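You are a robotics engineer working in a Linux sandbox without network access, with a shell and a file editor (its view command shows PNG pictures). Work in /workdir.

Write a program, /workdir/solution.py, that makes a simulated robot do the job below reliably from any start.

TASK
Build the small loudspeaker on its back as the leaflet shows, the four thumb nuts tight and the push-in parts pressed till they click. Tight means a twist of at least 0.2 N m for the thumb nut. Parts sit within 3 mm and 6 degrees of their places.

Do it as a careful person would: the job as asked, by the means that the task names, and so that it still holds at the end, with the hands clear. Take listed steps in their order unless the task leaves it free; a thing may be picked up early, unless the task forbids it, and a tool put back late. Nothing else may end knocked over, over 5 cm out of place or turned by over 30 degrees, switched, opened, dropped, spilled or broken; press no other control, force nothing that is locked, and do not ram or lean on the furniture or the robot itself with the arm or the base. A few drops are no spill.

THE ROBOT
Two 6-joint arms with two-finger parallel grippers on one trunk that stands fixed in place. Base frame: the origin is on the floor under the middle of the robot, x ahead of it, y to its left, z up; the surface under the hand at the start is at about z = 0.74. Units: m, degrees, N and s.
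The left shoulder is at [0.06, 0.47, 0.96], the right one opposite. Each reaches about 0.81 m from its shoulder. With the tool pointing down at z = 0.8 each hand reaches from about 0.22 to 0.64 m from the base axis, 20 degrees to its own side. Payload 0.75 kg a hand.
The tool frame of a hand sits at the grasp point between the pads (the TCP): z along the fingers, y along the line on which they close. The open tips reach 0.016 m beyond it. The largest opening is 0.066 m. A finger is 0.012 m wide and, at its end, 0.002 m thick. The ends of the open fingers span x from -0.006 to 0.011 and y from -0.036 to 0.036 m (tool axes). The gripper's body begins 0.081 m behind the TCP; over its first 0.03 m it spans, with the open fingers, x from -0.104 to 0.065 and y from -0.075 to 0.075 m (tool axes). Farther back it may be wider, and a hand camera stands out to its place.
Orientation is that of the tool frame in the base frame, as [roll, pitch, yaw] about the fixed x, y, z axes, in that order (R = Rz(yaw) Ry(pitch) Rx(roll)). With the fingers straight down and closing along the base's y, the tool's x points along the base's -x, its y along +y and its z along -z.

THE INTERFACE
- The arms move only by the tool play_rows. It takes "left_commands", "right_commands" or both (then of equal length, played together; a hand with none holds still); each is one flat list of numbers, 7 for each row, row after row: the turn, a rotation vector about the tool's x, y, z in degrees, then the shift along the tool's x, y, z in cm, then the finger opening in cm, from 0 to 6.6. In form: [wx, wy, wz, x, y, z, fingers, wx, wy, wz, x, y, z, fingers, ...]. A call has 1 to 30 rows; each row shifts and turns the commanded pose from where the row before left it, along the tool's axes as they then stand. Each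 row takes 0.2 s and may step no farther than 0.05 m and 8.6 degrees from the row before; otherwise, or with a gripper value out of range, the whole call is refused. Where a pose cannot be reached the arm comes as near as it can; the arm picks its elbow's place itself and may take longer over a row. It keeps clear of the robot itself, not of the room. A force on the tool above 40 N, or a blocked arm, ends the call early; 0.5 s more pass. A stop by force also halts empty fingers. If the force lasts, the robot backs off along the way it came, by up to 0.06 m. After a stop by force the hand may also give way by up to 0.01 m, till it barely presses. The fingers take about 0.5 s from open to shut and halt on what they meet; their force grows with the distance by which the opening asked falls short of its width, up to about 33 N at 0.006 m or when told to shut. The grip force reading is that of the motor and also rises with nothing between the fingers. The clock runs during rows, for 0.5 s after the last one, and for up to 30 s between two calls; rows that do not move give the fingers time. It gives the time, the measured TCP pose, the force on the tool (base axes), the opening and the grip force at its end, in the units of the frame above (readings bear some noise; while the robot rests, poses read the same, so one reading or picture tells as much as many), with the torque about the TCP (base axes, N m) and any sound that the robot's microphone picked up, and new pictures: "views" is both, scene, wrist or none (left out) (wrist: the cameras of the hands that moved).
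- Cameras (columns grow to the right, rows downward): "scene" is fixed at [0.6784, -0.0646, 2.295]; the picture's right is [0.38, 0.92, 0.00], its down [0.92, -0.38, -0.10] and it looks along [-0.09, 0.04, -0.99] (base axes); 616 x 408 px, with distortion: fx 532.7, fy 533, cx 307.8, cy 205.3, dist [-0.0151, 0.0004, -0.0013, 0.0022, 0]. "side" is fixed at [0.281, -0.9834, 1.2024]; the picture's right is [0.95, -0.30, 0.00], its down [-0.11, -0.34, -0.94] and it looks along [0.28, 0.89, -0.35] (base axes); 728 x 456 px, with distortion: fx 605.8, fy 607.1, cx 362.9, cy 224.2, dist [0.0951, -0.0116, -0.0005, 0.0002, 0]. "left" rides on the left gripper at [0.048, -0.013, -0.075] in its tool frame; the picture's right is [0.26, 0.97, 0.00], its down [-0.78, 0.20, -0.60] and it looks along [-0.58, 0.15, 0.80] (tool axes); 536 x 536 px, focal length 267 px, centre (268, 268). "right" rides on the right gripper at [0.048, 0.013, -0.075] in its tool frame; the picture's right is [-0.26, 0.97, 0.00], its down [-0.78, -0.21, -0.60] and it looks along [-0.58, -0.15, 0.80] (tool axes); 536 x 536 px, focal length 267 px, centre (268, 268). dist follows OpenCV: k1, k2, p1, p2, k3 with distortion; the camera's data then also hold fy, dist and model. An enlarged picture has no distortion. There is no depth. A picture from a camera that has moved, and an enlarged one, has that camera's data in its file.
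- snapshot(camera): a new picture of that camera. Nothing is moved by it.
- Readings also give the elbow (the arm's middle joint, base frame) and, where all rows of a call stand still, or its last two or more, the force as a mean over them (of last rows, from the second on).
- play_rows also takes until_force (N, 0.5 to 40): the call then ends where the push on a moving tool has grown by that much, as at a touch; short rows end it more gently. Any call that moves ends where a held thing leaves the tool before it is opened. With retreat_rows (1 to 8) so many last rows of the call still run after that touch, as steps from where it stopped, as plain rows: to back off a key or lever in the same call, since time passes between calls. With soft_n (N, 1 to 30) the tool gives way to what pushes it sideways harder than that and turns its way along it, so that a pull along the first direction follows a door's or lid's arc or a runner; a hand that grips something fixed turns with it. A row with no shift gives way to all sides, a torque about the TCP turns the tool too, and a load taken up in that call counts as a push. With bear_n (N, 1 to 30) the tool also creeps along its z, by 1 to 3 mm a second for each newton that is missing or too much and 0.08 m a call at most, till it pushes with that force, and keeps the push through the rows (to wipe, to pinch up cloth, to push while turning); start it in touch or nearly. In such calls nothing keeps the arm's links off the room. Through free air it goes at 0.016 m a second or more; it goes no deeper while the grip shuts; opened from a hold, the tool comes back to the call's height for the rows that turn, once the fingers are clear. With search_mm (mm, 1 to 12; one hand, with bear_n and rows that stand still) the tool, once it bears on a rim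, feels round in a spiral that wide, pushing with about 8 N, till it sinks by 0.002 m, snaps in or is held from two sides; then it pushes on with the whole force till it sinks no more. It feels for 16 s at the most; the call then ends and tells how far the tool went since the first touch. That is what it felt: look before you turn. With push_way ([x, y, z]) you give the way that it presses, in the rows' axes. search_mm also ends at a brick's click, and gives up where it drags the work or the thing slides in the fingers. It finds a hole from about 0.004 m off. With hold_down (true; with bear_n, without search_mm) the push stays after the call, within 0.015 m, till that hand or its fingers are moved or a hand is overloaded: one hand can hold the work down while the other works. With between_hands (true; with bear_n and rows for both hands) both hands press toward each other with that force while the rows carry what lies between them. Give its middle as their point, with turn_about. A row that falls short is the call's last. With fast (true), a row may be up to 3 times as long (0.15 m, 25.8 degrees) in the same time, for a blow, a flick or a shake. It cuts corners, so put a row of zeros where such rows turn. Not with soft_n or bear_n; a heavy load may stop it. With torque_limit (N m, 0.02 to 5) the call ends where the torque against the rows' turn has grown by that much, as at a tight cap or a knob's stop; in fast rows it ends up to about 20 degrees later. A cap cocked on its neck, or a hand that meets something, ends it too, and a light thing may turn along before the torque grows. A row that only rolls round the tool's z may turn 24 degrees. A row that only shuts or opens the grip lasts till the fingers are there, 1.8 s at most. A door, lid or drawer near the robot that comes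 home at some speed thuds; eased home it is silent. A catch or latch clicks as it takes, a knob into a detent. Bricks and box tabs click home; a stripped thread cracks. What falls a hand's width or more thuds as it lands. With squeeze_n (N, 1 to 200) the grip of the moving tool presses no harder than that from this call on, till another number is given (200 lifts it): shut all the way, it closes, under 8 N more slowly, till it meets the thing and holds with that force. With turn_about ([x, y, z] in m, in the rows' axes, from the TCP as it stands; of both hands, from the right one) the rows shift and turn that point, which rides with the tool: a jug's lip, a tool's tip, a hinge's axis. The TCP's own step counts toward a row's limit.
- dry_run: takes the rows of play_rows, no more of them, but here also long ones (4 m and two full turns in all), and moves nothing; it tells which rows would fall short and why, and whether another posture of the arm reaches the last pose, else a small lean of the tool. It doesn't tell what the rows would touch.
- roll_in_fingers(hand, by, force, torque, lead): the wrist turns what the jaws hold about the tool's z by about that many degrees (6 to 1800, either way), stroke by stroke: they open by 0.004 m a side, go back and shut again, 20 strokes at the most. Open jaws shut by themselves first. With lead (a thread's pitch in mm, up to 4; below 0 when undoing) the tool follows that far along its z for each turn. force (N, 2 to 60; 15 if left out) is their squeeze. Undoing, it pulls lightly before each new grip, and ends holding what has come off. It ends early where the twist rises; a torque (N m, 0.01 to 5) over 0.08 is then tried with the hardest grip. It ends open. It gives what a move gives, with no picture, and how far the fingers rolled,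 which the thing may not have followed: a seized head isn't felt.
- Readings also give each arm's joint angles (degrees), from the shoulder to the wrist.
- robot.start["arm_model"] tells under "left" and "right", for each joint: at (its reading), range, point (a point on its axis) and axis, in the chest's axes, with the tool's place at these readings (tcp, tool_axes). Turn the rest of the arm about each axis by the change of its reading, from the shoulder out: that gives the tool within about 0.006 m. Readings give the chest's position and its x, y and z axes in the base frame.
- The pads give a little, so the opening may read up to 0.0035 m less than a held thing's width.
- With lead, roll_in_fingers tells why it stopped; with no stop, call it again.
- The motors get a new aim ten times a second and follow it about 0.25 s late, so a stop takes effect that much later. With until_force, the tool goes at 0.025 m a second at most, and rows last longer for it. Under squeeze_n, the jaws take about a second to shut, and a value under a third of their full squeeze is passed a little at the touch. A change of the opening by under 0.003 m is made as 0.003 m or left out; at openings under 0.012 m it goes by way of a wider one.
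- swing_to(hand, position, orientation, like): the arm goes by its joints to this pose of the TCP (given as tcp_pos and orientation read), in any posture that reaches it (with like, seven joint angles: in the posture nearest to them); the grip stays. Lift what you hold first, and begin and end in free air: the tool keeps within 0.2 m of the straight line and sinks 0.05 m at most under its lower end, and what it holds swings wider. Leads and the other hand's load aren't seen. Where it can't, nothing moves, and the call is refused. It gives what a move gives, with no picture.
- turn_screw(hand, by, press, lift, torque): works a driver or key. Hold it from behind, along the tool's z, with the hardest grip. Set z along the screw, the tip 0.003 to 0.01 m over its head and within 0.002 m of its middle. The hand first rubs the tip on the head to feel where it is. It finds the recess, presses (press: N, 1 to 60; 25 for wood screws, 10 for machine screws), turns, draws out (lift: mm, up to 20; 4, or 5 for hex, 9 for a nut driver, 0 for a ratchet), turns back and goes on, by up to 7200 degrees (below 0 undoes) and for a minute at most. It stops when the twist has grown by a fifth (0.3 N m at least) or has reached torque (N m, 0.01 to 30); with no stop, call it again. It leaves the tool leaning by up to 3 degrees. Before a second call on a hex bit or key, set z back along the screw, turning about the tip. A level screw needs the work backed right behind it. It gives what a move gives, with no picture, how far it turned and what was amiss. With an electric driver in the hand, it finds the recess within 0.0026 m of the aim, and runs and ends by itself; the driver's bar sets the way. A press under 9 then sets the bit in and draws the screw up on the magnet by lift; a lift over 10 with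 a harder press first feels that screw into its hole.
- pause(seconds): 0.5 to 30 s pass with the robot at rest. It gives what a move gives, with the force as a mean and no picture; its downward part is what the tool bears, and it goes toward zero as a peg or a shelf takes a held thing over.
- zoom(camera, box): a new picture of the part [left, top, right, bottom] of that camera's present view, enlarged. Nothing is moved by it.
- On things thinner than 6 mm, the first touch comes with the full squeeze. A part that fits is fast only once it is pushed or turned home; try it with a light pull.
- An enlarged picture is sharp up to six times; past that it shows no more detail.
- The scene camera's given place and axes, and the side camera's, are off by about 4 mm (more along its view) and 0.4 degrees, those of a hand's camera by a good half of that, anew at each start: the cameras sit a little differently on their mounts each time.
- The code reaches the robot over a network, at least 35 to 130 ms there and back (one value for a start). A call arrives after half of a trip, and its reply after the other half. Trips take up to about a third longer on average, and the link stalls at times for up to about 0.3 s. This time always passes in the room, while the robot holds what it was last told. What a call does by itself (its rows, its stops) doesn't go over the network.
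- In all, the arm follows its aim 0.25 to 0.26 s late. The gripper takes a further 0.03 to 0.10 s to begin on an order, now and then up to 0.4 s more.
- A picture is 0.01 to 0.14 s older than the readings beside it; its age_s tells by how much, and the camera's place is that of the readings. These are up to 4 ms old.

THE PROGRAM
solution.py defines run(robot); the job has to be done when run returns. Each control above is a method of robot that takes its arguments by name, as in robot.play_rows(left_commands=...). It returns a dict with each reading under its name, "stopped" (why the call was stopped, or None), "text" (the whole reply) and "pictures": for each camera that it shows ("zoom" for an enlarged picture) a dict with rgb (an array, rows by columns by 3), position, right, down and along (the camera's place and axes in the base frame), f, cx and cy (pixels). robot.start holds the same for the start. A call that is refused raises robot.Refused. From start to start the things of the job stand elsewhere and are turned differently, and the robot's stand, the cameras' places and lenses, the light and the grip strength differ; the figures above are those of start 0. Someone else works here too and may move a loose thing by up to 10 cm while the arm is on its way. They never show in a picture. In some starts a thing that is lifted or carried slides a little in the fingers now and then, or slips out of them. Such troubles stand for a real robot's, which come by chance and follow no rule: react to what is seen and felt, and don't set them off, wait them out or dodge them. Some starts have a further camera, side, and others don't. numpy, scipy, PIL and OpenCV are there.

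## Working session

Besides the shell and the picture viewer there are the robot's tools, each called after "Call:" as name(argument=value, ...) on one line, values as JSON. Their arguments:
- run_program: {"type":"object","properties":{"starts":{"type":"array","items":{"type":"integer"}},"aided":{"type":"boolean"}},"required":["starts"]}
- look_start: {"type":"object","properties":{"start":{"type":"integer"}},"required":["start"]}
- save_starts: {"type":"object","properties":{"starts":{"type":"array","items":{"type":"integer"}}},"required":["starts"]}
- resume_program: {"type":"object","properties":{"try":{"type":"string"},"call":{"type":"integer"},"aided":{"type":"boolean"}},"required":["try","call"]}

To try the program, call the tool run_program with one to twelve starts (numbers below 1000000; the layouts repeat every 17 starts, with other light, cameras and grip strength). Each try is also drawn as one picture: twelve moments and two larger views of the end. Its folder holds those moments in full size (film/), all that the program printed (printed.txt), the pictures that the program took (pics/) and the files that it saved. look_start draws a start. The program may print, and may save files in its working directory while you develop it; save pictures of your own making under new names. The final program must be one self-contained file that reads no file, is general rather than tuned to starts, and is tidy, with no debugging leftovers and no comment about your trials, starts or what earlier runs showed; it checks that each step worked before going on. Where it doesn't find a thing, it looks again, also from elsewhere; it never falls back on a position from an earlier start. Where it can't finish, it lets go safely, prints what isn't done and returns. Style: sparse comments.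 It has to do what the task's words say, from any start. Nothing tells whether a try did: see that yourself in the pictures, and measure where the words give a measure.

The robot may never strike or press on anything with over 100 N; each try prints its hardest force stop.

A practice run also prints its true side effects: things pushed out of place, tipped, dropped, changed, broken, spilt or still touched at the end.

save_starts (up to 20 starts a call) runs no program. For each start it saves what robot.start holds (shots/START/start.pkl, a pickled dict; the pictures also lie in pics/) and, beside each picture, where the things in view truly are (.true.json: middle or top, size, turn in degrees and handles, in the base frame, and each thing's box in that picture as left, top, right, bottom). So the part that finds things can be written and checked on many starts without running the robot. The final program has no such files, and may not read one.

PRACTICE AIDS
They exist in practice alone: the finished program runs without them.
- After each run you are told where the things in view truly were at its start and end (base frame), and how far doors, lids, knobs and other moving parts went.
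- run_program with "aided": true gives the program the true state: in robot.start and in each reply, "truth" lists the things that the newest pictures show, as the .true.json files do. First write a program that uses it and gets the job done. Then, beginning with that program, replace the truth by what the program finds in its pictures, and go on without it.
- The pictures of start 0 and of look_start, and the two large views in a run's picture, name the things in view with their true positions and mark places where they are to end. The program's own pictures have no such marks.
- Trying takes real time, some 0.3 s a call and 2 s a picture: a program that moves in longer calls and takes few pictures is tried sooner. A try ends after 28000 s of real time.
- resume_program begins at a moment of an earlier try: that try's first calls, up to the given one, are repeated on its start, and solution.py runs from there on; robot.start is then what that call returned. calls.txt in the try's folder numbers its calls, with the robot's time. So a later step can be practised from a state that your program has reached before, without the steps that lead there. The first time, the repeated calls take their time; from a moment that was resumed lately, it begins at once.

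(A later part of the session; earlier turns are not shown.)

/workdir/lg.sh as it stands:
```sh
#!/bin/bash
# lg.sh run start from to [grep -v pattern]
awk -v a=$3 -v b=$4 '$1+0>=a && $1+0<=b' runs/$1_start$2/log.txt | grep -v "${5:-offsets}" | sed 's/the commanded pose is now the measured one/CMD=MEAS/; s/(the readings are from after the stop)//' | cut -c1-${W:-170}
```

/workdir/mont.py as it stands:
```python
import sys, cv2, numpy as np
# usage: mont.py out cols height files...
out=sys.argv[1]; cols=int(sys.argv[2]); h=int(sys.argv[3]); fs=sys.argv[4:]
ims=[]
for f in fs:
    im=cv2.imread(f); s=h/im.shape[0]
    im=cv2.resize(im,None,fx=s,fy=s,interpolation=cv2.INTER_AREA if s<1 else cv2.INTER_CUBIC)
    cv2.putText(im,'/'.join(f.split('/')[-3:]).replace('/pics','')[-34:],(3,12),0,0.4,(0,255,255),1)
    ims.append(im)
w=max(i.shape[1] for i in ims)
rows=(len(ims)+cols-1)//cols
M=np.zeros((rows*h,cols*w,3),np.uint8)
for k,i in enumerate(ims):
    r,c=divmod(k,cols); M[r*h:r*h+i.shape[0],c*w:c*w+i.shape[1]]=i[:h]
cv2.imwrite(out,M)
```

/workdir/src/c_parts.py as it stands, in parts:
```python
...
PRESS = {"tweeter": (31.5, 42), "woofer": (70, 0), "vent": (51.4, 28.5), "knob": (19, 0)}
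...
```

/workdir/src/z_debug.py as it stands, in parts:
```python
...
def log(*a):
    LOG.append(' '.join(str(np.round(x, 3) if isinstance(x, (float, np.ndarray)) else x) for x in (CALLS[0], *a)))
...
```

Call:
run_program(starts=[51,52,53,55,56,57,58,60,61,62,64,66], aided=true)

```text
start 51: the program ran to its end; ended at 552 s after 295 calls; force stops 1, the hardest at 40 N; side effects: none; picture: runs/024_start51/film.png
truly, at the start (base frame, m): speaker cabinet middle [0.601, -0.062, 0.785], turned 175.0 degrees; damping block middle [0.555, 0.399, 0.752], turned 102.0 degrees; damping block middle [0.694, 0.346, 0.752], turned -21.0 degrees; speaker baffle middle [0.671, -0.322, 0.756], turned -149.0 degrees; crossover board middle [0.714, 0.238, 0.752], turned 103.0 degrees; thumb nut middle [0.48, -0.25, 0.747], turned -178.0 degrees; thumb nut middle [0.404, -0.08, 0.747], turned 170.0 degrees; thumb nut middle [0.475, -0.394, 0.747], turned -180.0 degrees; thumb nut middle [0.372, -0.026, 0.747], turned -150.0 degrees; woofer middle [0.488, 0.252, 0.775], turned -1.0 degrees; tweeter middle [0.514, 0.142, 0.756], turned 87.0 degrees; bass vent middle [0.603, 0.153, 0.755], turned -173.0 degrees; bass vent middle [0.38, 0.346, 0.755], turned -105.0 degrees; level knob middle [0.41, -0.268, 0.749], turned 12.0 degrees; baffle rest middle [0.651, -0.349, 0.747], turned -61.0 degrees
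truly, at the end (base frame, m): speaker cabinet middle [0.289, 0.044, 0.785], turned -96.0 degrees; damping block middle [0.555, 0.399, 0.752], turned 102.0 degrees; damping block middle [0.694, 0.346, 0.752], turned -21.0 degrees; speaker baffle middle [0.29, 0.043, 0.824], turned -96.0 degrees; crossover board middle [0.714, 0.238, 0.752], turned 103.0 degrees; thumb nut middle [0.481, -0.249, 0.747], turned -178.0 degrees; thumb nut middle [0.344, -0.278, 0.747], turned 170.0 degrees; thumb nut middle [0.342, -0.075, 0.831], turned -61.0 degrees; thumb nut middle [0.236, 0.164, 0.831], turned -40.0 degrees; woofer middle [0.488, 0.252, 0.775], turned -1.0 degrees; tweeter middle [0.346, 0.259, 0.756], turned 82.0 degrees; bass vent middle [0.603, 0.153, 0.755], turned -173.0 degrees; bass vent middle [0.38, 0.346, 0.755], turned -105.0 degrees; level knob middle [0.41, -0.268, 0.749], turned 12.0 degrees
skipping ('board', 'block', 6, 7, 'tweeter', 'woofer', 'vent', 'knob')
troubles 2 cpu 78

start 52: the program ran to its end; ended at 386 s after 299 calls; force stops 1, the hardest at 40 N; side effects: none; picture: runs/024_start52/film.png
truly, at the start (base frame, m): speaker cabinet middle [0.416, -0.154, 0.785], turned -174.0 degrees; damping block middle [0.647, -0.074, 0.752], turned -49.0 degrees; damping block middle [0.563, 0.009, 0.752], turned -76.0 degrees; speaker baffle middle [0.765, -0.413, 0.763], turned 154.0 degrees; crossover board middle [0.662, 0.113, 0.752], turned 125.0 degrees; thumb nut middle [0.59, -0.542, 0.747], turned 21.0 degrees; thumb nut middle [0.437, -0.358, 0.747], turned -43.0 degrees; thumb nut middle [0.399, -0.308, 0.747], turned 98.0 degrees; thumb nut middle [0.314, -0.357, 0.747], turned 64.0 degrees; woofer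 middle [0.362, 0.126, 0.775], turned -42.0 degrees; tweeter middle [0.526, 0.15, 0.756], turned -110.0 degrees; bass vent middle [0.505, 0.489, 0.755], turned -136.0 degrees; bass vent middle [0.5, 0.239, 0.755], turned 34.0 degrees; level knob middle [0.403, 0.015, 0.749], turned 5.0 degrees
truly, at the end (base frame, m): speaker cabinet middle [0.285, 0.023, 0.785], turned 92.0 degrees; damping block middle [0.647, -0.074, 0.752], turned -49.0 degrees; damping block middle [0.564, 0.001, 0.752], turned -74.0 degrees; speaker baffle middle [0.506, 0.077, 0.768], turned 126.0 degrees; crossover board middle [0.662, 0.113, 0.752], turned 125.0 degrees; thumb nut middle [0.59, -0.542, 0.747], turned 21.0 degrees; thumb nut middle [0.437, -0.358, 0.747], turned -43.0 degrees; thumb nut middle [0.399, -0.308, 0.747], turned 98.0 degrees; thumb nut middle [0.314, -0.357, 0.747], turned 64.0 degrees; woofer middle [0.342, 0.276, 0.775], turned -46.0 degrees; tweeter middle [0.472, 0.123, 0.757], turned 121.0 degrees; bass vent middle [0.505, 0.489, 0.755], turned -136.0 degrees; bass vent middle [0.509, 0.257, 0.755], turned 131.0 degrees
skipping ('board', 'block', 'nut', 11)
Not done (the cabinet is not to be seen): tweeter, woofer, vent, vent, knob
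troubles 7 cpu 101

start 53: the program ran to its end; ended at 459 s after 263 calls; force stops 0; side effects: none; picture: runs/024_start53/film.png
truly, at the start (base frame, m): speaker cabinet middle [0.553, 0.13, 0.785], turned -89.0 degrees; damping block middle [0.643, 0.482, 0.752], turned 80.0 degrees; damping block middle [0.552, 0.481, 0.752], turned -90.0 degrees; speaker baffle middle [0.685, -0.295, 0.765], turned 152.0 degrees; crossover board middle [0.762, 0.532, 0.752], turned 159.0 degrees; thumb nut middle [0.405, 0.064, 0.747], turned 64.0 degrees; thumb nut middle [0.407, -0.102, 0.747], turned 131.0 degrees; thumb nut middle [0.515, -0.053, 0.747], turned -22.0 degrees; thumb nut middle [0.372, -0.218, 0.747], turned -135.0 degrees; woofer middle [0.635, 0.373, 0.775], turned 174.0 degrees; tweeter middle [0.521, 0.338, 0.756], turned 14.0 degrees; bass vent middle [0.47, 0.493, 0.755], turned 139.0 degrees; bass vent middle [0.427, 0.368, 0.755], turned 5.0 degrees; level knob middle [0.685, 0.154, 0.749], turned 3.0 degrees; baffle rest middle [0.651, -0.196, 0.747], turned -97.0 degrees
truly, at the end (base frame, m): speaker cabinet middle [0.308, 0.011, 0.785], turned -96.0 degrees; damping block middle [0.643, 0.482, 0.752], turned 80.0 degrees; damping block middle [0.552, 0.481, 0.752], turned -90.0 degrees; speaker baffle middle [0.307, 0.01, 0.824], turned -96.0 degrees; crossover board middle [0.762, 0.532, 0.752], turned 159.0 degrees; thumb nut middle [0.255, 0.13, 0.831], turned -180.0 degrees; thumb nut middle [0.407, -0.102, 0.747], turned 131.0 degrees; thumb nut middle [0.36, -0.109, 0.831], turned 116.0 degrees; thumb nut middle [0.372, -0.218, 0.747], turned -135.0 degrees; woofer middle [0.635, 0.373, 0.775],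 turned 174.0 degrees; tweeter middle [0.521, 0.338, 0.756], turned 14.0 degrees; bass vent middle [0.47, 0.493, 0.755], turned 139.0 degrees; bass vent middle [0.427, 0.368, 0.755], turned 5.0 degrees; level knob middle [0.685, 0.154, 0.749], turned 3.0 degrees
skipping ('board', 'block', 6, 7, 'tweeter', 'woofer', 'vent', 'knob')
troubles 2 cpu 59

start 55: the program ran to its end; ended at 494 s after 307 calls; force stops 0; side effects: none; picture: runs/024_start55/film.png
truly, at the start (base frame, m): speaker cabinet middle [0.565, -0.08, 0.785], turned -87.0 degrees; damping block middle [0.463, 0.235, 0.752], turned 83.0 degrees; damping block middle [0.619, 0.351, 0.752], turned -48.0 degrees; speaker baffle middle [0.609, -0.576, 0.752], turned 146.0 degrees; crossover board middle [0.494, 0.147, 0.752], turned -154.0 degrees; thumb nut middle [0.46, -0.264, 0.747], turned -83.0 degrees; thumb nut middle [0.38, -0.186, 0.747], turned 78.0 degrees; thumb nut middle [0.581, -0.259, 0.747], turned 27.0 degrees; thumb nut middle [0.47, -0.327, 0.747], turned 32.0 degrees; woofer middle [0.466, 0.479, 0.775], turned 28.0 degrees; tweeter middle [0.748, 0.288, 0.756], turned 0.0 degrees; bass vent middle [0.356, 0.032, 0.755], turned 175.0 degrees; bass vent middle [0.338, 0.172, 0.755], turned 40.0 degrees; level knob middle [0.44, -0.023, 0.749], turned 58.0 degrees
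truly, at the end (base frame, m): speaker cabinet middle [0.303, 0.061, 0.785], turned -94.0 degrees; damping block middle [0.282, 0.111, 0.762], turned 86.0 degrees; damping block middle [0.331, 0.107, 0.762], turned 86.0 degrees; speaker baffle middle [0.303, 0.06, 0.824], turned -94.0 degrees; crossover board middle [0.298, -0.011, 0.77], turned -94.0 degrees; thumb nut middle [0.46, -0.264, 0.747], turned -83.0 degrees; thumb nut middle [0.247, 0.179, 0.831], turned -134.0 degrees; thumb nut middle [0.581, -0.259, 0.747], turned 27.0 degrees; thumb nut middle [0.47, -0.327, 0.747], turned 32.0 degrees; woofer middle [0.466, 0.479, 0.775], turned 28.0 degrees; tweeter middle [0.748, 0.288, 0.756], turned 0.0 degrees; bass vent middle [0.452, 0.339, 0.755], turned 156.0 degrees; bass vent middle [0.349, 0.268, 0.765], turned 48.0 degrees; level knob middle [0.303, -0.199, 0.749], turned 58.0 degrees
skipping (5, 6, 7, 'tweeter', 'woofer', 'vent', 'knob')
troubles 1 cpu 65

start 56: the program ran to its end; ended at 556 s after 348 calls; force stops 1, the hardest at 52 N; side effects: none; picture: runs/024_start56/film.png
truly, at the start (base frame, m): speaker cabinet middle [0.559, 0.089, 0.785], turned -3.0 degrees; damping block middle [0.61, 0.443, 0.752], turned 150.0 degrees; damping block middle [0.436, 0.443, 0.752], turned 100.0 degrees; speaker baffle middle [0.638, -0.397, 0.763], turned -7.0 degrees; crossover board middle [0.557, 0.237, 0.752], turned -38.0 degrees; thumb nut middle [0.336, 0.078, 0.747], turned 91.0 degrees; thumb nut middle [0.314, -0.307, 0.747], turned -79.0 degrees; thumb nut middle [0.287, -0.074, 0.747], turned 151.0 degrees; thumb nut middle [0.332, -0.232, 0.747], turned -95.0 degrees; woofer middle [0.416, 0.27, 0.775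], turned 36.0 degrees; tweeter middle [0.529, 0.518, 0.756], turned -62.0 degrees; bass vent middle [0.632, 0.324, 0.755], turned -13.0 degrees; bass vent middle [0.361, 0.152, 0.755], turned 73.0 degrees; level knob middle [0.526, -0.212, 0.749], turned -49.0 degrees; baffle rest middle [0.688, -0.277, 0.747], turned -97.0 degrees
truly, at the end (base frame, m): speaker cabinet middle [0.296, 0.058, 0.785], turned -90.0 degrees; damping block middle [0.322, 0.107, 0.762], turned -90.0 degrees; damping block middle [0.274, 0.107, 0.762], turned 90.0 degrees; speaker baffle middle [0.296, 0.058, 0.824], turned -90.0 degrees; crossover board middle [0.296, -0.014, 0.77], turned -90.0 degrees; thumb nut middle [0.308, 0.203, 0.752], turned 22.0 degrees; thumb nut middle [0.314, -0.307, 0.747], turned -79.0 degrees; thumb nut middle [0.233, 0.173, 0.831], turned -13.0 degrees; thumb nut middle [0.332, -0.232, 0.747], turned -95.0 degrees; woofer middle [0.416, 0.27, 0.775], turned 36.0 degrees; tweeter middle [0.529, 0.518, 0.756], turned -62.0 degrees; bass vent middle [0.632, 0.324, 0.755], turned -13.0 degrees; bass vent middle [0.504, 0.339, 0.765], turned 72.0 degrees; level knob middle [0.526, -0.212, 0.749], turned -49.0 degrees
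skipping (5, 6, 7, 'tweeter', 'woofer', 'vent', 'knob')
troubles 2 cpu 97

start 57: the program ran to its end; ended at 471 s after 292 calls; force stops 0; side effects: none; picture: runs/024_start57/film.png
truly, at the start (base frame, m): speaker cabinet middle [0.5, -0.014, 0.785], turned -2.0 degrees; damping block middle [0.397, 0.242, 0.752], turned 48.0 degrees; damping block middle [0.345, 0.473, 0.752], turned 117.0 degrees; speaker baffle middle [0.706, -0.427, 0.762], turned -43.0 degrees; crossover board middle [0.287, 0.114, 0.752], turned 8.0 degrees; thumb nut middle [0.492, -0.178, 0.747], turned 50.0 degrees; thumb nut middle [0.312, -0.208, 0.747], turned -142.0 degrees; thumb nut middle [0.645, -0.157, 0.747], turned -9.0 degrees; woofer middle [0.518, 0.187, 0.775], turned -79.0 degrees; tweeter middle [0.621, 0.497, 0.756], turned -84.0 degrees; bass vent middle [0.611, 0.326, 0.755], turned 65.0 degrees; bass vent middle [0.544, 0.434, 0.755], turned -125.0 degrees; level knob middle [0.559, -0.178, 0.749], turned 74.0 degrees; leaflet middle [0.804, 0.169, 0.873], turned -94.0 degrees
truly, at the end (base frame, m): speaker cabinet middle [0.301, 0.049, 0.785], turned -93.0 degrees; damping block middle [0.279, 0.101, 0.762], turned 87.0 degrees; damping block middle [0.327, 0.097, 0.762], turned -93.0 degrees; speaker baffle middle [0.3, 0.049, 0.824], turned -93.0 degrees; crossover board middle [0.297, -0.023, 0.77], turned -93.0 degrees; thumb nut middle [0.492, -0.178, 0.747], turned 50.0 degrees; thumb nut middle [0.243, 0.167, 0.831], turned -8.0 degrees; thumb nut middle [0.645, -0.157, 0.747], turned -9.0 degrees; thumb nut middle [0.639, -0.356, 0.747], turned 94.0 degrees; woofer middle [0.518, 0.187, 0.775], turned -79.0 degrees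; tweeter middle [0.621, 0.497, 0.756], turned -84.0 degrees; bass vent middle [0.611, 0.326, 0.755], turned 65.0 degrees; bass vent middle [0.544, 0.434, 0.755], turned -125.0 degrees; level knob middle [0.559, -0.178, 0.749], turned 74.0 degrees
skipping (5, 6, 7, 'tweeter', 'woofer', 'vent', 'knob')
troubles 1 cpu 77

start 58: the program ran to its end; ended at 493 s after 361 calls; force stops 0; side effects: none; picture: runs/024_start58/film.png
truly, at the start (base frame, m): speaker cabinet middle [0.55, 0.016, 0.785], turned 169.0 degrees; damping block middle [0.596, 0.488, 0.752], turned 62.0 degrees; damping block middle [0.383, 0.215, 0.752], turned -12.0 degrees; speaker baffle middle [0.518, -0.472, 0.766], turned -17.0 degrees; crossover board middle [0.642, 0.186, 0.752], turned -132.0 degrees; thumb nut middle [0.517, -0.2, 0.747], turned -91.0 degrees; thumb nut middle [0.322, -0.081, 0.747], turned -80.0 degrees; thumb nut middle [0.428, -0.156, 0.747], turned 35.0 degrees; thumb nut middle [0.526, -0.475, 0.747], turned 103.0 degrees; woofer middle [0.412, 0.402, 0.775], turned -21.0 degrees; tweeter middle [0.569, 0.298, 0.756], turned 84.0 degrees; bass vent middle [0.665, 0.355, 0.755], turned 165.0 degrees; bass vent middle [0.347, 0.146, 0.755], turned -174.0 degrees; level knob middle [0.648, -0.137, 0.749], turned -5.0 degrees; baffle rest middle [0.636, -0.353, 0.747], turned -77.0 degrees
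truly, at the end (base frame, m): speaker cabinet middle [0.291, 0.051, 0.785], turned -91.0 degrees; damping block middle [0.596, 0.488, 0.752], turned 62.0 degrees; damping block middle [0.383, 0.215, 0.752], turned -12.0 degrees; speaker baffle middle [0.29, 0.05, 0.824], turned -91.0 degrees; crossover board middle [0.642, 0.186, 0.752], turned -132.0 degrees; thumb nut middle [0.517, -0.2, 0.747], turned -91.0 degrees; thumb nut middle [0.314, -0.202, 0.747], turned -85.0 degrees; thumb nut middle [0.428, -0.156, 0.747], turned 35.0 degrees; thumb nut middle [0.526, -0.474, 0.747], turned 103.0 degrees; woofer middle [0.412, 0.402, 0.775], turned -21.0 degrees; tweeter middle [0.29, -0.008, 0.819], turned -39.0 degrees; bass vent middle [0.665, 0.355, 0.755], turned 165.0 degrees; bass vent middle [0.289, 0.27, 0.755], turned 146.0 degrees; level knob middle [0.648, -0.137, 0.749], turned -5.0 degrees
skipping ('board', 'block', 'nut', 11)
Not done (31 is not a number from 1 to 30): tweeter, woofer, vent, vent, knob
troubles 7 cpu 114

start 60: the program ran to its end; ended at 523 s after 321 calls; force stops 1, the hardest at 41 N; side effects: none; picture: runs/024_start60/film.png
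truly, at the start (base frame, m): speaker cabinet middle [0.399, -0.079, 0.785], turned 85.0 degrees; damping block middle [0.394, 0.107, 0.752], turned -69.0 degrees; damping block middle [0.519, 0.455, 0.752], turned 46.0 degrees; speaker baffle middle [0.694, -0.46, 0.765], turned 69.0 degrees; crossover board middle [0.572, 0.258, 0.752], turned -22.0 degrees; thumb nut middle [0.555, -0.074, 0.747], turned 54.0 degrees; thumb nut middle [0.513, -0.283, 0.747], turned 57.0 degrees; thumb nut middle [0.357, -0.319, 0.747], turned 135.0 degrees; thumb nut middle [0.382, -0.488, 0.747], turned 175.0 degrees; woofer middle [0.606, 0.043, 0.775], turned -156.0 degrees; tweeter middle [0.64, 0.46, 0.756], turned 1.0 degrees; bass vent middle [0.734, 0.394, 0.755], turned 175.0 degrees; bass vent middle [0.313, 0.211, 0.755], turned 2.0 degrees; level knob middle [0.614, -0.103, 0.749], turned 90.0 degrees; baffle rest middle [0.683, -0.38, 0.747], turned -94.0 degrees
truly, at the end (base frame, m): speaker cabinet middle [0.3, 0.029, 0.785], turned 92.0 degrees; damping block middle [0.325, -0.019, 0.762], turned 92.0 degrees; damping block middle [0.278, -0.021, 0.762], turned 92.0 degrees; speaker baffle middle [0.3, 0.029, 0.824], turned 92.0 degrees; crossover board middle [0.297, 0.101, 0.77], turned 93.0 degrees; thumb nut middle [0.555, -0.074, 0.747], turned 54.0 degrees; thumb nut middle [0.516, -0.282, 0.747], turned 57.0 degrees; thumb nut middle [0.368, -0.082, 0.831], turned 115.0 degrees; thumb nut middle [0.382, -0.488, 0.747], turned 175.0 degrees; woofer middle [0.606, 0.043, 0.775], turned -156.0 degrees; tweeter middle [0.64, 0.46, 0.756], turned 1.0 degrees; bass vent middle [0.734, 0.394, 0.755], turned 175.0 degrees; bass vent middle [0.313, 0.217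, 0.755], turned 81.0 degrees; level knob middle [0.614, -0.103, 0.749], turned 90.0 degrees
skipping (5, 6, 7, 'tweeter', 'woofer', 'vent', 'knob')
troubles 2 cpu 76

start 61: the program ran to its end; ended at 323 s after 251 calls; force stops 0; side effects: none; picture: runs/024_start61/film.png
truly, at the start (base frame, m): speaker cabinet middle [0.518, 0.027, 0.785], turned 95.0 degrees; damping block middle [0.716, 0.369, 0.752], turned -81.0 degrees; damping block middle [0.618, 0.476, 0.752], turned -47.0 degrees; speaker baffle middle [0.579, -0.381, 0.764], turned 121.0 degrees; crossover board middle [0.459, 0.317, 0.752], turned -128.0 degrees; thumb nut middle [0.382, 0.07, 0.747], turned -38.0 degrees; thumb nut middle [0.484, -0.171, 0.747], turned -74.0 degrees; thumb nut middle [0.379, -0.297, 0.747], turned 16.0 degrees; thumb nut middle [0.478, -0.303, 0.747], turned 94.0 degrees; woofer middle [0.337, 0.266, 0.775], turned -81.0 degrees; tweeter middle [0.774, 0.449, 0.756], turned 91.0 degrees; bass vent middle [0.59, 0.287, 0.755], turned -112.0 degrees; bass vent middle [0.482, 0.414, 0.755], turned -2.0 degrees; level knob middle [0.318, -0.01, 0.749], turned 163.0 degrees
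truly, at the end (base frame, m): speaker cabinet middle [0.349, 0.041, 0.785], turned 98.0 degrees; damping block middle [0.716, 0.369, 0.752], turned -81.0 degrees; damping block middle [0.618, 0.476, 0.752], turned -47.0 degrees; speaker baffle middle [0.357, 0.047, 0.844], turned 93.0 degrees; crossover board middle [0.459, 0.317, 0.752], turned -128.0 degrees; thumb nut middle [0.516, 0.245, 0.747], turned -19.0 degrees; thumb nut middle [0.484, -0.171, 0.747], turned -74.0 degrees; thumb nut middle [0.379, -0.297, 0.747], turned 16.0 degrees; thumb nut middle [0.478, -0.303, 0.747], turned 94.0 degrees; woofer middle [0.337, 0.266, 0.775], turned -81.0 degrees; tweeter middle [0.355, 0.105, 0.835], turned 94.0 degrees; bass vent middle [0.59, 0.287, 0.755], turned -112.0 degrees; bass vent middle [0.482, 0.414, 0.755], turned -2.0 degrees; level knob middle [0.441, 0.229, 0.749], turned 161.0 degrees
skipping ('board', 'block', 'nut', 11)
Not done (the cabinet is not to be seen): tweeter, woofer, vent, vent, knob
troubles 6 cpu 82

start 62: the program ran to its end; ended at 164 s after 108 calls; force stops 8, the hardest at 40 N; side effects: monitor baffle is still touched; picture: runs/024_start62/film.png
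truly, at the start (base frame, m): speaker cabinet middle [0.431, 0.052, 0.785], turned -51.0 degrees; damping block middle [0.466, 0.467, 0.752], turned 46.0 degrees; damping block middle [0.717, 0.387, 0.752], turned 71.0 degrees; speaker baffle middle [0.729, -0.353, 0.763], turned 111.0 degrees; crossover board middle [0.648, 0.135, 0.752], turned 93.0 degrees; thumb nut middle [0.515, -0.296, 0.747], turned 173.0 degrees; thumb nut middle [0.424, -0.217, 0.747], turned 143.0 degrees; thumb nut middle [0.448, -0.151, 0.747], turned -59.0 degrees; thumb nut middle [0.637, -0.094, 0.747], turned 120.0 degrees; woofer middle [0.538, 0.314, 0.775], turned -108.0 degrees; tweeter middle [0.691, 0.463, 0.756], turned -170.0 degrees; bass vent middle [0.319, 0.299, 0.755], turned -55.0 degrees; bass vent middle [0.38, 0.39, 0.755], turned -140.0 degrees; level knob middle [0.527, -0.178, 0.749], turned -157.0 degrees; baffle rest middle [0.646, -0.27, 0.747], turned -86.0 degrees
truly, at the end (base frame, m): speaker cabinet middle [0.299, 0.052, 0.785], turned -88.0 degrees; damping block middle [0.466, 0.467, 0.752], turned 46.0 degrees; damping block middle [0.717, 0.387, 0.752], turned 71.0 degrees; speaker baffle middle [0.783, -0.428, 0.766], turned 114.0 degrees; crossover board middle [0.648, 0.135, 0.752], turned 93.0 degrees; thumb nut middle [0.515, -0.296, 0.747], turned 173.0 degrees; thumb nut middle [0.424, -0.217, 0.747], turned 143.0 degrees; thumb nut middle [0.448, -0.151, 0.747], turned -59.0 degrees; thumb nut middle [0.637, -0.094, 0.747], turned 120.0 degrees; woofer middle [0.538, 0.314, 0.775], turned -108.0 degrees; tweeter middle [0.691, 0.463, 0.756], turned -170.0 degrees; bass vent middle [0.319, 0.299, 0.755], turned -55.0 degrees; bass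 vent middle [0.38, 0.39, 0.755], turned -140.0 degrees; level knob middle [0.527, -0.178, 0.749], turned -157.0 degrees; baffle rest middle [0.649, -0.274, 0.747], turned -86.0 degrees; white mini plug middle [0.667, -0.714, 0.746], turned -90.0 degrees
skipping ('board', 'block', 'nut', 11)
Not done (the right arm was stopped): baffle, nut, nut, nut, nut, tweeter, woofer, vent, vent, knob
Trouble in clearing the hands: the right arm was stopped
Trouble in clearing the hands: the right arm was stopped
Trouble in clearing the hands: the right arm was stopped
troubles 7 cpu 52

start 64: the program ran to its end; ended at 471 s after 336 calls; force stops 9, the hardest at 57 N; side effects: monitor baffle is still touched; monitor nut1 is still touched; picture: runs/024_start64/film.png
truly, at the start (base frame, m): speaker cabinet middle [0.384, 0.065, 0.785], turned -94.0 degrees; damping block middle [0.606, 0.477, 0.752], turned -175.0 degrees; damping block middle [0.465, 0.284, 0.752], turned 119.0 degrees; speaker baffle middle [0.673, -0.365, 0.766], turned -105.0 degrees; crossover board middle [0.62, -0.029, 0.752], turned 146.0 degrees; thumb nut middle [0.471, -0.258, 0.747], turned 87.0 degrees; thumb nut middle [0.524, -0.057, 0.747], turned 16.0 degrees; thumb nut middle [0.545, -0.116, 0.747], turned -26.0 degrees; thumb nut middle [0.329, -0.284, 0.747], turned -35.0 degrees; woofer middle [0.639, 0.238, 0.775], turned -74.0 degrees; tweeter middle [0.285, 0.477, 0.756], turned -145.0 degrees; bass vent middle [0.527, 0.374, 0.755], turned -132.0 degrees; bass vent middle [0.442, 0.436, 0.755], turned 77.0 degrees; level knob middle [0.529, 0.114, 0.749], turned 157.0 degrees
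truly, at the end (base frame, m): speaker cabinet middle [0.441, 0.058, 0.785], turned -145.0 degrees; damping block middle [0.606, 0.477, 0.752], turned -175.0 degrees; damping block middle [0.465, 0.284, 0.752], turned 119.0 degrees; speaker baffle middle [0.441, 0.058, 0.824], turned -145.0 degrees; crossover board middle [0.62, -0.029, 0.752], turned 146.0 degrees; thumb nut middle [0.471, -0.258, 0.747], turned 87.0 degrees; thumb nut middle [0.497, 0.176, 0.836], turned -58.0 degrees; thumb nut middle [0.545, -0.116, 0.747], turned -26.0 degrees; thumb nut middle [0.329, -0.284, 0.747], turned -35.0 degrees; woofer middle [0.639, 0.238, 0.775], turned -74.0 degrees; tweeter middle [0.285, 0.477, 0.756], turned -145.0 degrees; bass vent middle [0.527, 0.374, 0.755], turned -132.0 degrees; bass vent middle [0.442, 0.436, 0.755], turned 77.0 degrees; leaflet middle [0.821, 0.078, 0.873], turned -91.0 degrees
skipping ('board', 'block', 6, 7, 'tweeter', 'woofer', 'vent', 'knob')
Not done (the left arm was stopped): nut, nut, nut, nut, tweeter, woofer, vent, vent, knob
Trouble in clearing the hands: the left arm was stopped
Trouble in clearing the hands: the left arm was stopped
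Trouble in clearing the hands: the left arm was stopped
troubles 8 cpu 67

start 66: the program ran to its end; ended at 570 s after 313 calls; force stops 1, the hardest at 40 N; side effects: none; picture: runs/024_start66/film.png
truly, at the start (base frame, m): speaker cabinet middle [0.524, -0.092, 0.785], turned -11.0 degrees; damping block middle [0.346, 0.25, 0.752], turned 64.0 degrees; damping block middle [0.647, 0.228, 0.752], turned -88.0 degrees; speaker baffle middle [0.762, -0.404, 0.761], turned 28.0 degrees; crossover board middle [0.484, 0.333, 0.752], turned -71.0 degrees; thumb nut middle [0.513, -0.368, 0.747], turned 12.0 degrees; thumb nut middle [0.449, -0.35, 0.747], turned -96.0 degrees; thumb nut middle [0.4, -0.276, 0.747], turned 86.0 degrees; thumb nut middle [0.488, -0.418, 0.747], turned 52.0 degrees; woofer middle [0.357, 0.124, 0.775], turned -174.0 degrees; tweeter middle [0.543, 0.077, 0.756], turned 97.0 degrees; bass vent middle [0.608, 0.461, 0.755], turned -113.0 degrees; bass vent middle [0.729, 0.44, 0.755], turned 106.0 degrees; level knob middle [0.562, -0.362, 0.749], turned 7.0 degrees
truly, at the end (base frame, m): speaker cabinet middle [0.3, 0.049, 0.785], turned -90.0 degrees; damping block middle [0.346, 0.25, 0.752], turned 64.0 degrees; damping block middle [0.647, 0.228, 0.752], turned -88.0 degrees; speaker baffle middle [0.299, 0.05, 0.824], turned -90.0 degrees; crossover board middle [0.484, 0.333, 0.752], turned -71.0 degrees; thumb nut middle [0.513, -0.368, 0.747], turned 12.0 degrees; thumb nut middle [0.45, -0.351, 0.747], turned -94.0 degrees; thumb nut middle [0.235, 0.163, 0.831], turned 154.0 degrees; thumb nut middle [0.364, -0.064, 0.831], turned -170.0 degrees; woofer middle [0.405, 0.447,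 0.775], turned -174.0 degrees; tweeter middle [0.507, 0.206, 0.756], turned 98.0 degrees; bass vent middle [0.608, 0.461, 0.755], turned -113.0 degrees; bass vent middle [0.729, 0.44, 0.755], turned 106.0 degrees; level knob middle [0.562, -0.362, 0.749], turned 7.0 degrees
skipping ('board', 'block', 6, 7, 'tweeter', 'woofer', 'vent', 'knob')
troubles 2 cpu 73
```

```bash
cd /workdir; cat > tr.sh <<'EOF'
#!/bin/bash
# tr.sh runprefix: the steps and troubles of each start
for d in runs/$1*; do echo "== $d"; grep -h "TROUBLE\|SLID\|NOT SEEN\|NO CLICK\|SEARCHED\|TOP PRESS\|AGAIN\|REFUSED\|SWING ST\|AT SEAT" $d/log.txt | sed "s/\['.*line [0-9]*, in \([a-z_]*\).*line [0-9]*, in \([a-z_]*\).*/(\1 \2)/; s/TROUBLE/!!/; s/  */ /g" | cut -c1-${W:-110} | tr '\n' ';'; echo; done
EOF
W=140 ./tr.sh 024
```

```text
== runs/024_start51
95 !! the cabinet is not where it was (move_cabinet view_work);137 !! the baffle is not where it was (fetch take);254 SLID [0.9 0.5 3.0] [1.3 -2.9 -0.0];
== runs/024_start52
42 !! the woofer is not where it was (relay take);144 SLID [-0.9 -0.5 -1.6] [-1.5 -3.5 1.7];205 !! 31 is not a number from 1 to 30 (call _answer);218 AT SEAT tweeter 0.891 [-2.7 -0.3 -1.5] [0.4 6.4 0.0];218 !! no hand can get at the tweeter (fetch relay);231 AT SEAT tweeter 0.892 [-2.7 1.0 -0.1] [2.0 5.8 -3.0];266 !! the cabinet is not where it was (align see_miss);283 !! the cabinet is not to be seen (survey find_work);291 !! the cabinet is not to be seen (survey find_work);299 !! the cabinet is not to be seen (survey find_work);
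== runs/024_start53
98 !! the baffle is not where it was (relay take);119 REFUSED [ 24. 43. -45. -23. 74. -119.] [ 7. 32. -20. 28. 68. 113.] [ 0.647 -0.29 0.976] [ 0.589 -0.318 0.942];220 !! the fingers lost the nut (install tighten);234 AT SEAT nut 0.97 [1.3 0.2 3.3] [-1.3 0.3 0.0];
== runs/024_start55
38 !! the board is not where it was (relay take);58 SLID [-10.8 -5.6 -0.4] [-5.4 11.1 0.1];163 SLID [1.7 0.1 -2.5] [1.0 -3.1 0.9];196 SLID [-1.9 0.3 -0.9] [0.9 3.2 -0.6];203 SLID [1.1 -0.1 0.6] [-0.3 -5.1 -0.2];
== runs/024_start56
64 !! the nut slipped out of the fingers (swing hear);86 SLID [2.0 -0.5 2.7] [-2.4 -4.1 0.1];106 !! the cabinet is not where it was (move_cabinet view_work);166 SLID [0.8 0.6 -6.6] [0.9 -0.9 0.6];173 AGAIN;186 SLID [-3.2 0.2 2.1] [0.9 8.4 -2.3];186 AGAIN;245 REFUSED [ 4. 55. -52. 8. 80. 101.] [ 65. 47. -44. 2. 85. -116.] [ 0.664 -0.405 0.876] [0.292 0.045 0.901];282 AT SEAT nut 0.267 [-5.6 3.6 -0.7] [-0.6 -1.6 -0.0];
== runs/024_start57
68 !! the cabinet is not where it was (move_cabinet view_work);
== runs/024_start58
82 !! the cabinet is not where it was (move_cabinet view_work);155 SLID [-0.4 -0.9 2.5] [0.2 -0.6 0.0];178 !! 31 is not a number from 1 to 30 (call _answer);192 AT SEAT tweeter 0.759 [-1.9 2.1 -1.2] [3.0 5.0 -0.0];192 !! no hand can get at the tweeter (fetch relay);206 AT SEAT tweeter 0.722 [-2.0 1.4 -0.8] [1.9 5.1 0.0];212 !! 31 is not a number from 1 to 30 (call _answer);226 AT SEAT tweeter 0.792 [-2.2 1.6 -0.8] [2.4 5.6 -0.0];226 !! no hand can get at the tweeter (fetch relay);240 AT SEAT tweeter 0.763 [-2.5 1.0 -0.4] [1.4 6.2 -0.1];276 SLID [-2.1 -2.0 1.1] [2.8 3.5 -0.1];278 SLID [1.5 -1.8 2.2] [-2.4 -2.9 0.1];297 !! 31 is not a number from 1 to 30 (call _answer);311 AT SEAT tweeter 0.73 [-1.9 1.7 -0.6] [1.8 4.8 0.1];321 SLID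 [8.1 -2.5 0.9] [-5.0 -16.8 0.6];339 SLID [-2.3 -4.0 1.5] [0.5 3.5 0.0];358 !! 31 is not a number from 1 to 30 (call _answer);
== runs/024_start60
83 !! the board is not where it was (fetch take);181 SLID [3.8 0.8 -1.0] [1.4 -3.5 0.1];203 REFUSED [ 7. 48. -41. -17. 58. -146.] [ 5. 23. 9. 18. 52. 97.] [ 0.708 -0.438 0.91 ] [ 0.504 -0.379 0.86 ];216 !! the baffle is not where it was (fetch take);
== runs/024_start61
179 !! 31 is not a number from 1 to 30 (call _answer);193 AT SEAT tweeter 0.874 [-2.8 -0.1 -1.6] [0.7 6.8 0.0];193 !! no hand can get at the tweeter (fetch relay);207 AT SEAT tweeter 0.864 [-3.1 1.1 -0.2] [2.1 6.6 -2.8];221 !! the tweeter slipped out of the fingers (swing hear);233 !! the cabinet is not to be seen (survey find_work);242 !! the cabinet is not to be seen (survey find_work);251 !! the cabinet is not to be seen (survey find_work);
== runs/024_start62
46 !! the cabinet is not where it was (move_cabinet view_work);85 !! the baffle is not where it was (relay take);101 !! the right arm was stopped (rise play);102 !! the right arm was stopped (rise play);103 !! the right arm was stopped (rise play);104 !! the right arm was stopped (rise play);105 !! the right arm was stopped (rise play);
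== runs/024_start64
117 !! the cabinet could not be drawn within reach (persist move_cabinet);207 !! the cabinet could not be drawn within reach (persist move_cabinet);302 !! row 2 steps farther than a row can; nothing moved (call _answer);307 !! the left arm was stopped (descend play);310 SLID [-0.6 -0.8 2.8] [-10.4 4.0 0.1];311 !! the left arm was stopped (descend play);315 !! the left arm was stopped (descend play);319 !! the left arm was stopped (descend play);323 !! the left arm was stopped (descend play);329 SWING STOPPED;
== runs/024_start66
105 !! the baffle slipped out of the fingers (send hear);129 REFUSED [ 7. 37. -30. 7. 46. 156.] [ 30. 45. -36. -10. 105. -18.] [ 0.696 -0.37 0.961] [ 0.486 -0.266 0.908];132 SLID [-0.3 0.3 -8.5] [7.4 -7.1 -0.2];141 !! the baffle is not where it was (fetch take);208 REFUSED [ 35. 43. -19. -8. 101. -8.] [ 47. 57. -42. 34. 43. 125.] [ 0.413 -0.26 0.852] [0.468 0.085 0.845];237 SLID [0.6 -0.3 4.5] [-2.1 -2.9 -0.0];
```

```bash
cd /workdir && W=200 ./lg.sh 024 58 163 178 "offsets\|fit \|cand"; echo; W=200 ./lg.sh 024 61 168 179 "offsets\|fit \|cand\|descend miss"; echo;  W=200 ./lg.sh 024 52 195 205 "offsets\|fit \|cand\|descend miss"
```

```text
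163 call l 222.1 [291.1  -4.9 857.2] 48.3 [2.3, -5.6, 2.4] 0.0 119.9
164 call l 227.1 [290.   -5.2 855.6] 48.3 [-0.2, 1.0, 0.1] 0.07 120.1
164 WIGGLED tweeter 15.271
165 call l 228.4 [289.9  -4.7 845.9] 48.3 [2.0, -3.4, 4.3] 0.01 120.1
165 SUNK 5.592
166 call l 231.4 [289.9  -4.6 842.9] 48.6 [4.8, -8.6, 17.3] -0.1 119.8
167 call l 232.1 [289.9  -4.6 843. ] 48.3 [-0.5, 0.2, 8.0] -0.04 119.8
167 PRESSED 14 2.761
168 call l 235.1 [289.9  -4.2 843.5] 48.3 [3.6, -3.8, 32.3] -0.16 119.6
169 call l 236.0 [289.9  -4.1 843.7] 48.6 [-0.5, 1.5, 9.3] -0.04 119.6
169 PRESSED 28 3.608
170 call l 237.2 [291.1  -4.2 844.4] 65.6 [0.4, -0.4, -0.5] 0.04 119.7
171 call l 238.6 [291.   -4.7 871. ] 65.6 [-0.6, 1.4, -6.7] 0.0 119.6
171 rise [0.1 -0.5 0.2] [-0.0 0.1 -0.1]
172 call l 239.5 [291.6  -4.5 871.9] 41.6 [-0.7, -0.2, -6.4] 0.0 119.6
173 call l 240.6 [291.6  -4.3 890.5] 41.6 [-0.2, 1.2, -6.8] 0.01 119.7
173 rise [0.1 0.2 0.7] [0.0 -0.0 0.1]
174 call l 242.8 [288.1  -5.1 895.1] 41.6 [-7.9, 16.9, -2.0] 0.06 0.4
175 call l 245.0 [289.4  -8.2 887.6] 41.6 [2.7, -4.1, 4.3] -0.03 -0.2
175 descend miss [1.0 0.1 5.8] [-0.3 0.0 -0.0] lead [-0.1 -0.7  0.4 -0.1 -0.6 -0.2]
177 call l 247.3 [288.3  -5.  864.3] 41.6 [1.7, -1.7, 4.9] -0.04 0.0
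177 descend miss [0.6 0.1 2.6] [-0.4 -0.4 0.1] lead [-0.1 -0.3 -0.1 -0.2 -0.2 -0.1]
178 TROUBLE 31 is not a number from 1 to 30 ['                     ~~~~~~~~~~~~~~~~~~~~^^^^^^^^^^^^^^^^^^^^^^^^^^^^^^^^^^^^^^^^^^^^^^', '  File "solution.py", line 1828, in f', '    r = getattr(s.robo

168 call l 232.5 [288.8  83.5 843.5] 48.9 [-1.6, 1.5, 8.7] -0.02 -31.6
168 PRESSED 14 -0.713
169 call l 235.5 [289.1  83.6 843.2] 48.9 [2.5, 0.1, 32.4] -0.35 -32.1
170 call l 236.3 [288.9  83.8 843.4] 48.9 [-0.1, 2.0, 8.2] -0.13 -32.2
170 PRESSED 28 -0.928
171 call l 237.3 [291.   84.4 843.6] 65.5 [1.4, 0.4, 7.1] -0.1 -32.1
172 call l 238.5 [290.4  83.9 867.5] 65.9 [0.2, 0.5, -7.1] -0.02 -31.9
172 rise [-0.1 -0.3 0.8] [-0.0 0.1 0.1]
173 call l 239.5 [291.1  83.9 868.2] 41.9 [0.1, -0.2, -6.8] 0.02 -31.8
174 call l 240.5 [290.8  83.7 877.5] 41.9 [0.8, 0.0, -7.0] 0.02 -31.5
174 rise [-0.1 -0.2 0.1] [0.0 -0.1 0.2]
175 call l 241.7 [288.   88.1 892.1] 41.9 [-6.8, 10.9, -0.2] 0.04 -0.6
176 call l 243.6 [288.8  84.1 877.3] 41.9 [0.8, -1.0, 4.4] -0.06 -0.1
178 call l 245.8 [286.1  85.8 857.7] 41.9 [1.0, -1.4, 2.7] -0.03 0.8
179 TROUBLE 31 is not a number from 1 to 30 ['                     ~~~~~~~~~~~~~~~~~~~~^^^^^^^^^^^^^^^^^^^^^^^^^^^^^^^^^^^^^^^^^^^^^^', '  File "solution.py", line 1828, in f', '    r = getattr(s.robo

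195 call l 264.9 [289.4  68.7 840.2] 48.8 [2.5, -2.3, 33.5] -0.25 -29.4 heard: snap
196 call l 265.7 [289.1  68.8 840.4] 48.5 [0.8, 0.1, 8.4] -0.09 -29.4
196 PRESSED 28 0.195
197 call l 267.5 [289.3  68.7 840.7] 65.5 [-0.8, -1.6, 1.1] 0.0 -29.5
198 call l 268.6 [289.   69.5 863.3] 65.5 [-1.2, 0.8, -7.4] -0.02 -29.5
198 rise [-0.4 0.8 -0.3] [-0.0 0.0 -0.0]
199 call l 269.6 [289.   69.1 865.5] 41.4 [1.5, -1.3, -5.9] 0.02 -29.5
200 call l 270.6 [289.   69.5 874.4] 41.4 [-1.0, 0.5, -7.8] 0.02 -29.5
200 rise [-0.1 0.4 0.1] [0.1 0.1 -0.0]
201 call l 271.7 [289.3  73.5 890.2] 41.4 [-6.3, 12.5, -0.9] 0.0 -0.5
202 call l 273.4 [290.4  70.1 876.3] 41.4 [1.3, -1.6, 4.7] -0.07 -0.4
204 call l 275.6 [289.9  70.9 855.6] 41.4 [1.9, -0.8, 5.2] -0.05 -0.3
205 TROUBLE 31 is not a number from 1 to 30 ['                     ~~~~~~~~~~~~~~~~~~~~^^^^^^^^^^^^^^^^^^^^^^^^^^^^^^^^^^^^^^^^^^^^^^', '  File "solution.py", line 1828, in f', '    r = getattr(s.robo
```

```bash
cd /workdir && grep -h "heard" runs/024*/log.txt | sed 's/.*heard/heard/' | sort | uniq -c; grep "heard" runs/024*/log.txt | cut -c1-170; W=200 ./lg.sh 024 52 183 195 "offsets\|fit \|cand\|descend miss"; echo; W=200 ./lg.sh 024 61 158 168 "offsets\|fit \|cand\|descend miss"; W=200 ./lg.sh 024 58 155 163 "offsets\|fit \|cand\|descend miss"
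```

```text
      2 heard: snap
runs/024_start52/log.txt:195 call l 264.9 [289.4  68.7 840.2] 48.8 [2.5, -2.3, 33.5] -0.25 -29.4 heard: snap
runs/024_start61/log.txt:167 call l 231.7 [288.8  83.4 843.4] 48.9 [3.3, -4.4, 18.5] -0.12 -31.6 heard: snap
183 hold tweeter [ 3.1  0.2 37.3] [ 0.003 -0.002 -1.   ]
184 call l 248.0 [526.  150.6 848.8] 48.5 [-1.9, 0.5, -8.2] 0.02 110.1
184 rise [-0.9 0.4 -1.0] [0.0 0.1 0.0]
185 call l 250.5 [289.9  70.1 883.9] 48.5 [8.8, -14.3, -2.7] -0.01 -28.6
186 hold tweeter [ 3.2  0.3 37.5] [-0.009 -0.005 -1.   ]
186 MISS tweeter [-0.9 4.9 18.0] [3.1 1.3 0.4]
186 TRUTH tweeter [0.291, 0.079, 0.863] 85.0 3 [0.845, 0.881]
187 call l 252.8 [291.4  66.9 867.8] 48.5 [1.7, -2.2, 3.0] -0.07 -29.3
188 hold tweeter [ 3.1  0.3 37.5] [-0.006 -0.008 -1.   ]
188 MISS tweeter [2.0 -0.2 1.5] [-0.1 -0.3 -0.0]
188 TRUTH tweeter [0.293, 0.075, 0.846] 85.0 0 [0.83, 0.863]
189 call l 255.3 [290.1  67.7 866.2] 48.5 [1.3, -1.6, 4.5] -0.05 -29.2
190 hold tweeter [ 3.2  0.3 37.4] [-0.008 -0.007 -1.   ]
190 MISS tweeter [0.3 0.7 -0.2] [0.3 -0.0 -0.0]
190 TRUTH tweeter [0.292, 0.076, 0.845] 85.0 0 [0.828, 0.861]
191 call l 256.7 [289.6  68.  856.1] 48.5 [1.7, -3.4, 4.1] -0.02 -29.2
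191 FED tweeter 16.234 limit 18.0
192 call l 258.3 [289.   68.6 840.8] 48.5 [4.2, -3.3, 4.9] -0.01 -29.2
192 SUNK 0.849
193 call l 261.2 [289.4  68.5 839.8] 48.5 [5.0, -5.3, 18.3] -0.07 -29.0
194 call l 262.0 [289.4  68.5 839.9] 48.5 [-0.4, 0.5, 9.0] 0.0 -29.0
194 PRESSED 14 -0.166
195 call l 264.9 [289.4  68.7 840.2] 48.8 [2.5, -2.3, 33.5] -0.25 -29.4 heard: snap

158 hold tweeter [ 3.2  0.1 38.6] [-0.007 -0.004 -1.   ]
158 MISS tweeter [-1.3 -1.8 -0.4] [-0.1 -0.2 0.1]
158 TRUTH tweeter [0.292, 0.083, 0.845] 91.0 0 [0.829, 0.861]
159 call l 217.4 [291.3  80.4 870. ] 48.9 [1.5, -1.2, 3.5] -0.04 -30.7
160 hold tweeter [ 3.2  0.1 38.6] [-0.008 -0.005 -1.   ]
160 MISS tweeter [0.8 -1.1 -0.6] [0.1 -0.3 0.0]
160 TRUTH tweeter [0.294, 0.083, 0.845] 91.0 0 [0.828, 0.861]
161 call l 219.9 [290.4  79.9 870.5] 48.9 [0.5, -1.4, 3.5] -0.05 -31.1
162 hold tweeter [ 3.2  0.1 38.6] [-0.008 -0.003 -1.   ]
162 MISS tweeter [-0.2 -1.7 -0.3] [-0.2 -0.0 -0.2]
162 TRUTH tweeter [0.293, 0.083, 0.845] 91.0 1 [0.829, 0.861]
163 call l 221.5 [290.5  81.4 862.5] 48.9 [2.4, -2.0, 2.8] -0.05 -31.2
163 FED tweeter 18.302 limit 18.0
164 call l 222.5 [289.9  82.2 859.3] 48.9 [1.8, -1.0, 4.2] 0.03 -31.2
165 call l 227.5 [288.4  83.7 855.4] 48.9 [-1.5, 3.5, 3.0] 0.0 -31.5
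165 WIGGLED tweeter 11.245
166 call l 228.7 [288.9  83.3 846.6] 48.9 [1.4, -2.1, 3.6] 0.0 -31.5
166 SUNK 2.449
167 call l 231.7 [288.8  83.4 843.4] 48.9 [3.3, -4.4, 18.5] -0.12 -31.6 heard: snap
168 call l 232.5 [288.8  83.5 843.5] 48.9 [-1.6, 1.5, 8.7] -0.02 -31.6
168 PRESSED 14 -0.713
155 SLID [-0.4 -0.9 2.5] [0.2 -0.6 0.0]
155 hold tweeter [ 2.9 -0.1 34.7] [ 0.014  0.01  -1.   ]
155 MISS tweeter [-2.2 7.4 7.0] [3.1 1.8 -0.0]
155 TRUTH tweeter [0.289, -0.002, 0.852] 53.0 4 [0.834, 0.87]
156 call l 214.6 [292.3  -5.6 862.3] 48.3 [2.9, -4.3, 2.7] -0.07 120.5
157 hold tweeter [ 2.8 -0.  34.7] [ 0.017  0.008 -1.   ]
157 MISS tweeter [1.2 0.9 -4.7] [0.9 0.0 -0.1]
157 TRUTH tweeter [0.292, -0.008, 0.84] 53.0 1 [0.824, 0.857]
158 call l 217.2 [290.   -6.8 864.7] 48.3 [2.3, -5.9, 2.2] -0.05 120.9
159 hold tweeter [ 2.7 -0.  34.7] [ 0.019  0.008 -1.   ]
159 MISS tweeter [-1.2 -0.9 -2.2] [-0.0 0.1 0.4]
159 TRUTH tweeter [0.289, -0.01, 0.843] 53.0 0 [0.826, 0.859]
160 call l 219.8 [291.9  -5.7 865.2] 48.3 [4.1, -6.0, 2.2] -0.08 119.9
161 hold tweeter [ 2.8 -0.  34.7] [ 0.019  0.007 -1.   ]
161 MISS tweeter [0.7 0.3 -1.8] [-0.0 0.2 -0.3]
161 TRUTH tweeter [0.291, -0.008, 0.843] 53.0 1 [0.827, 0.859]
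162 call l 221.1 [291.4  -5.1 858.7] 48.3 [3.0, -5.1, 3.4] 0.04 119.9
162 FED tweeter 18.377 limit 18.0
163 call l 222.1 [291.1  -4.9 857.2] 48.3 [2.3, -5.6, 2.4] 0.0 119.9
```

```bash
cd /workdir && python3 crop.py runs/024_start52 4 380 218:1 203:0 && cp /tmp/m.png /tmp/a.png && python3 crop.py runs/024_start58 4 380 192:1 206:1 && cp /tmp/m.png /tmp/b.png && python3 mont.py /tmp/m.png 1 380 /tmp/a.png /tmp/b.png
```

```text
(no output)
```

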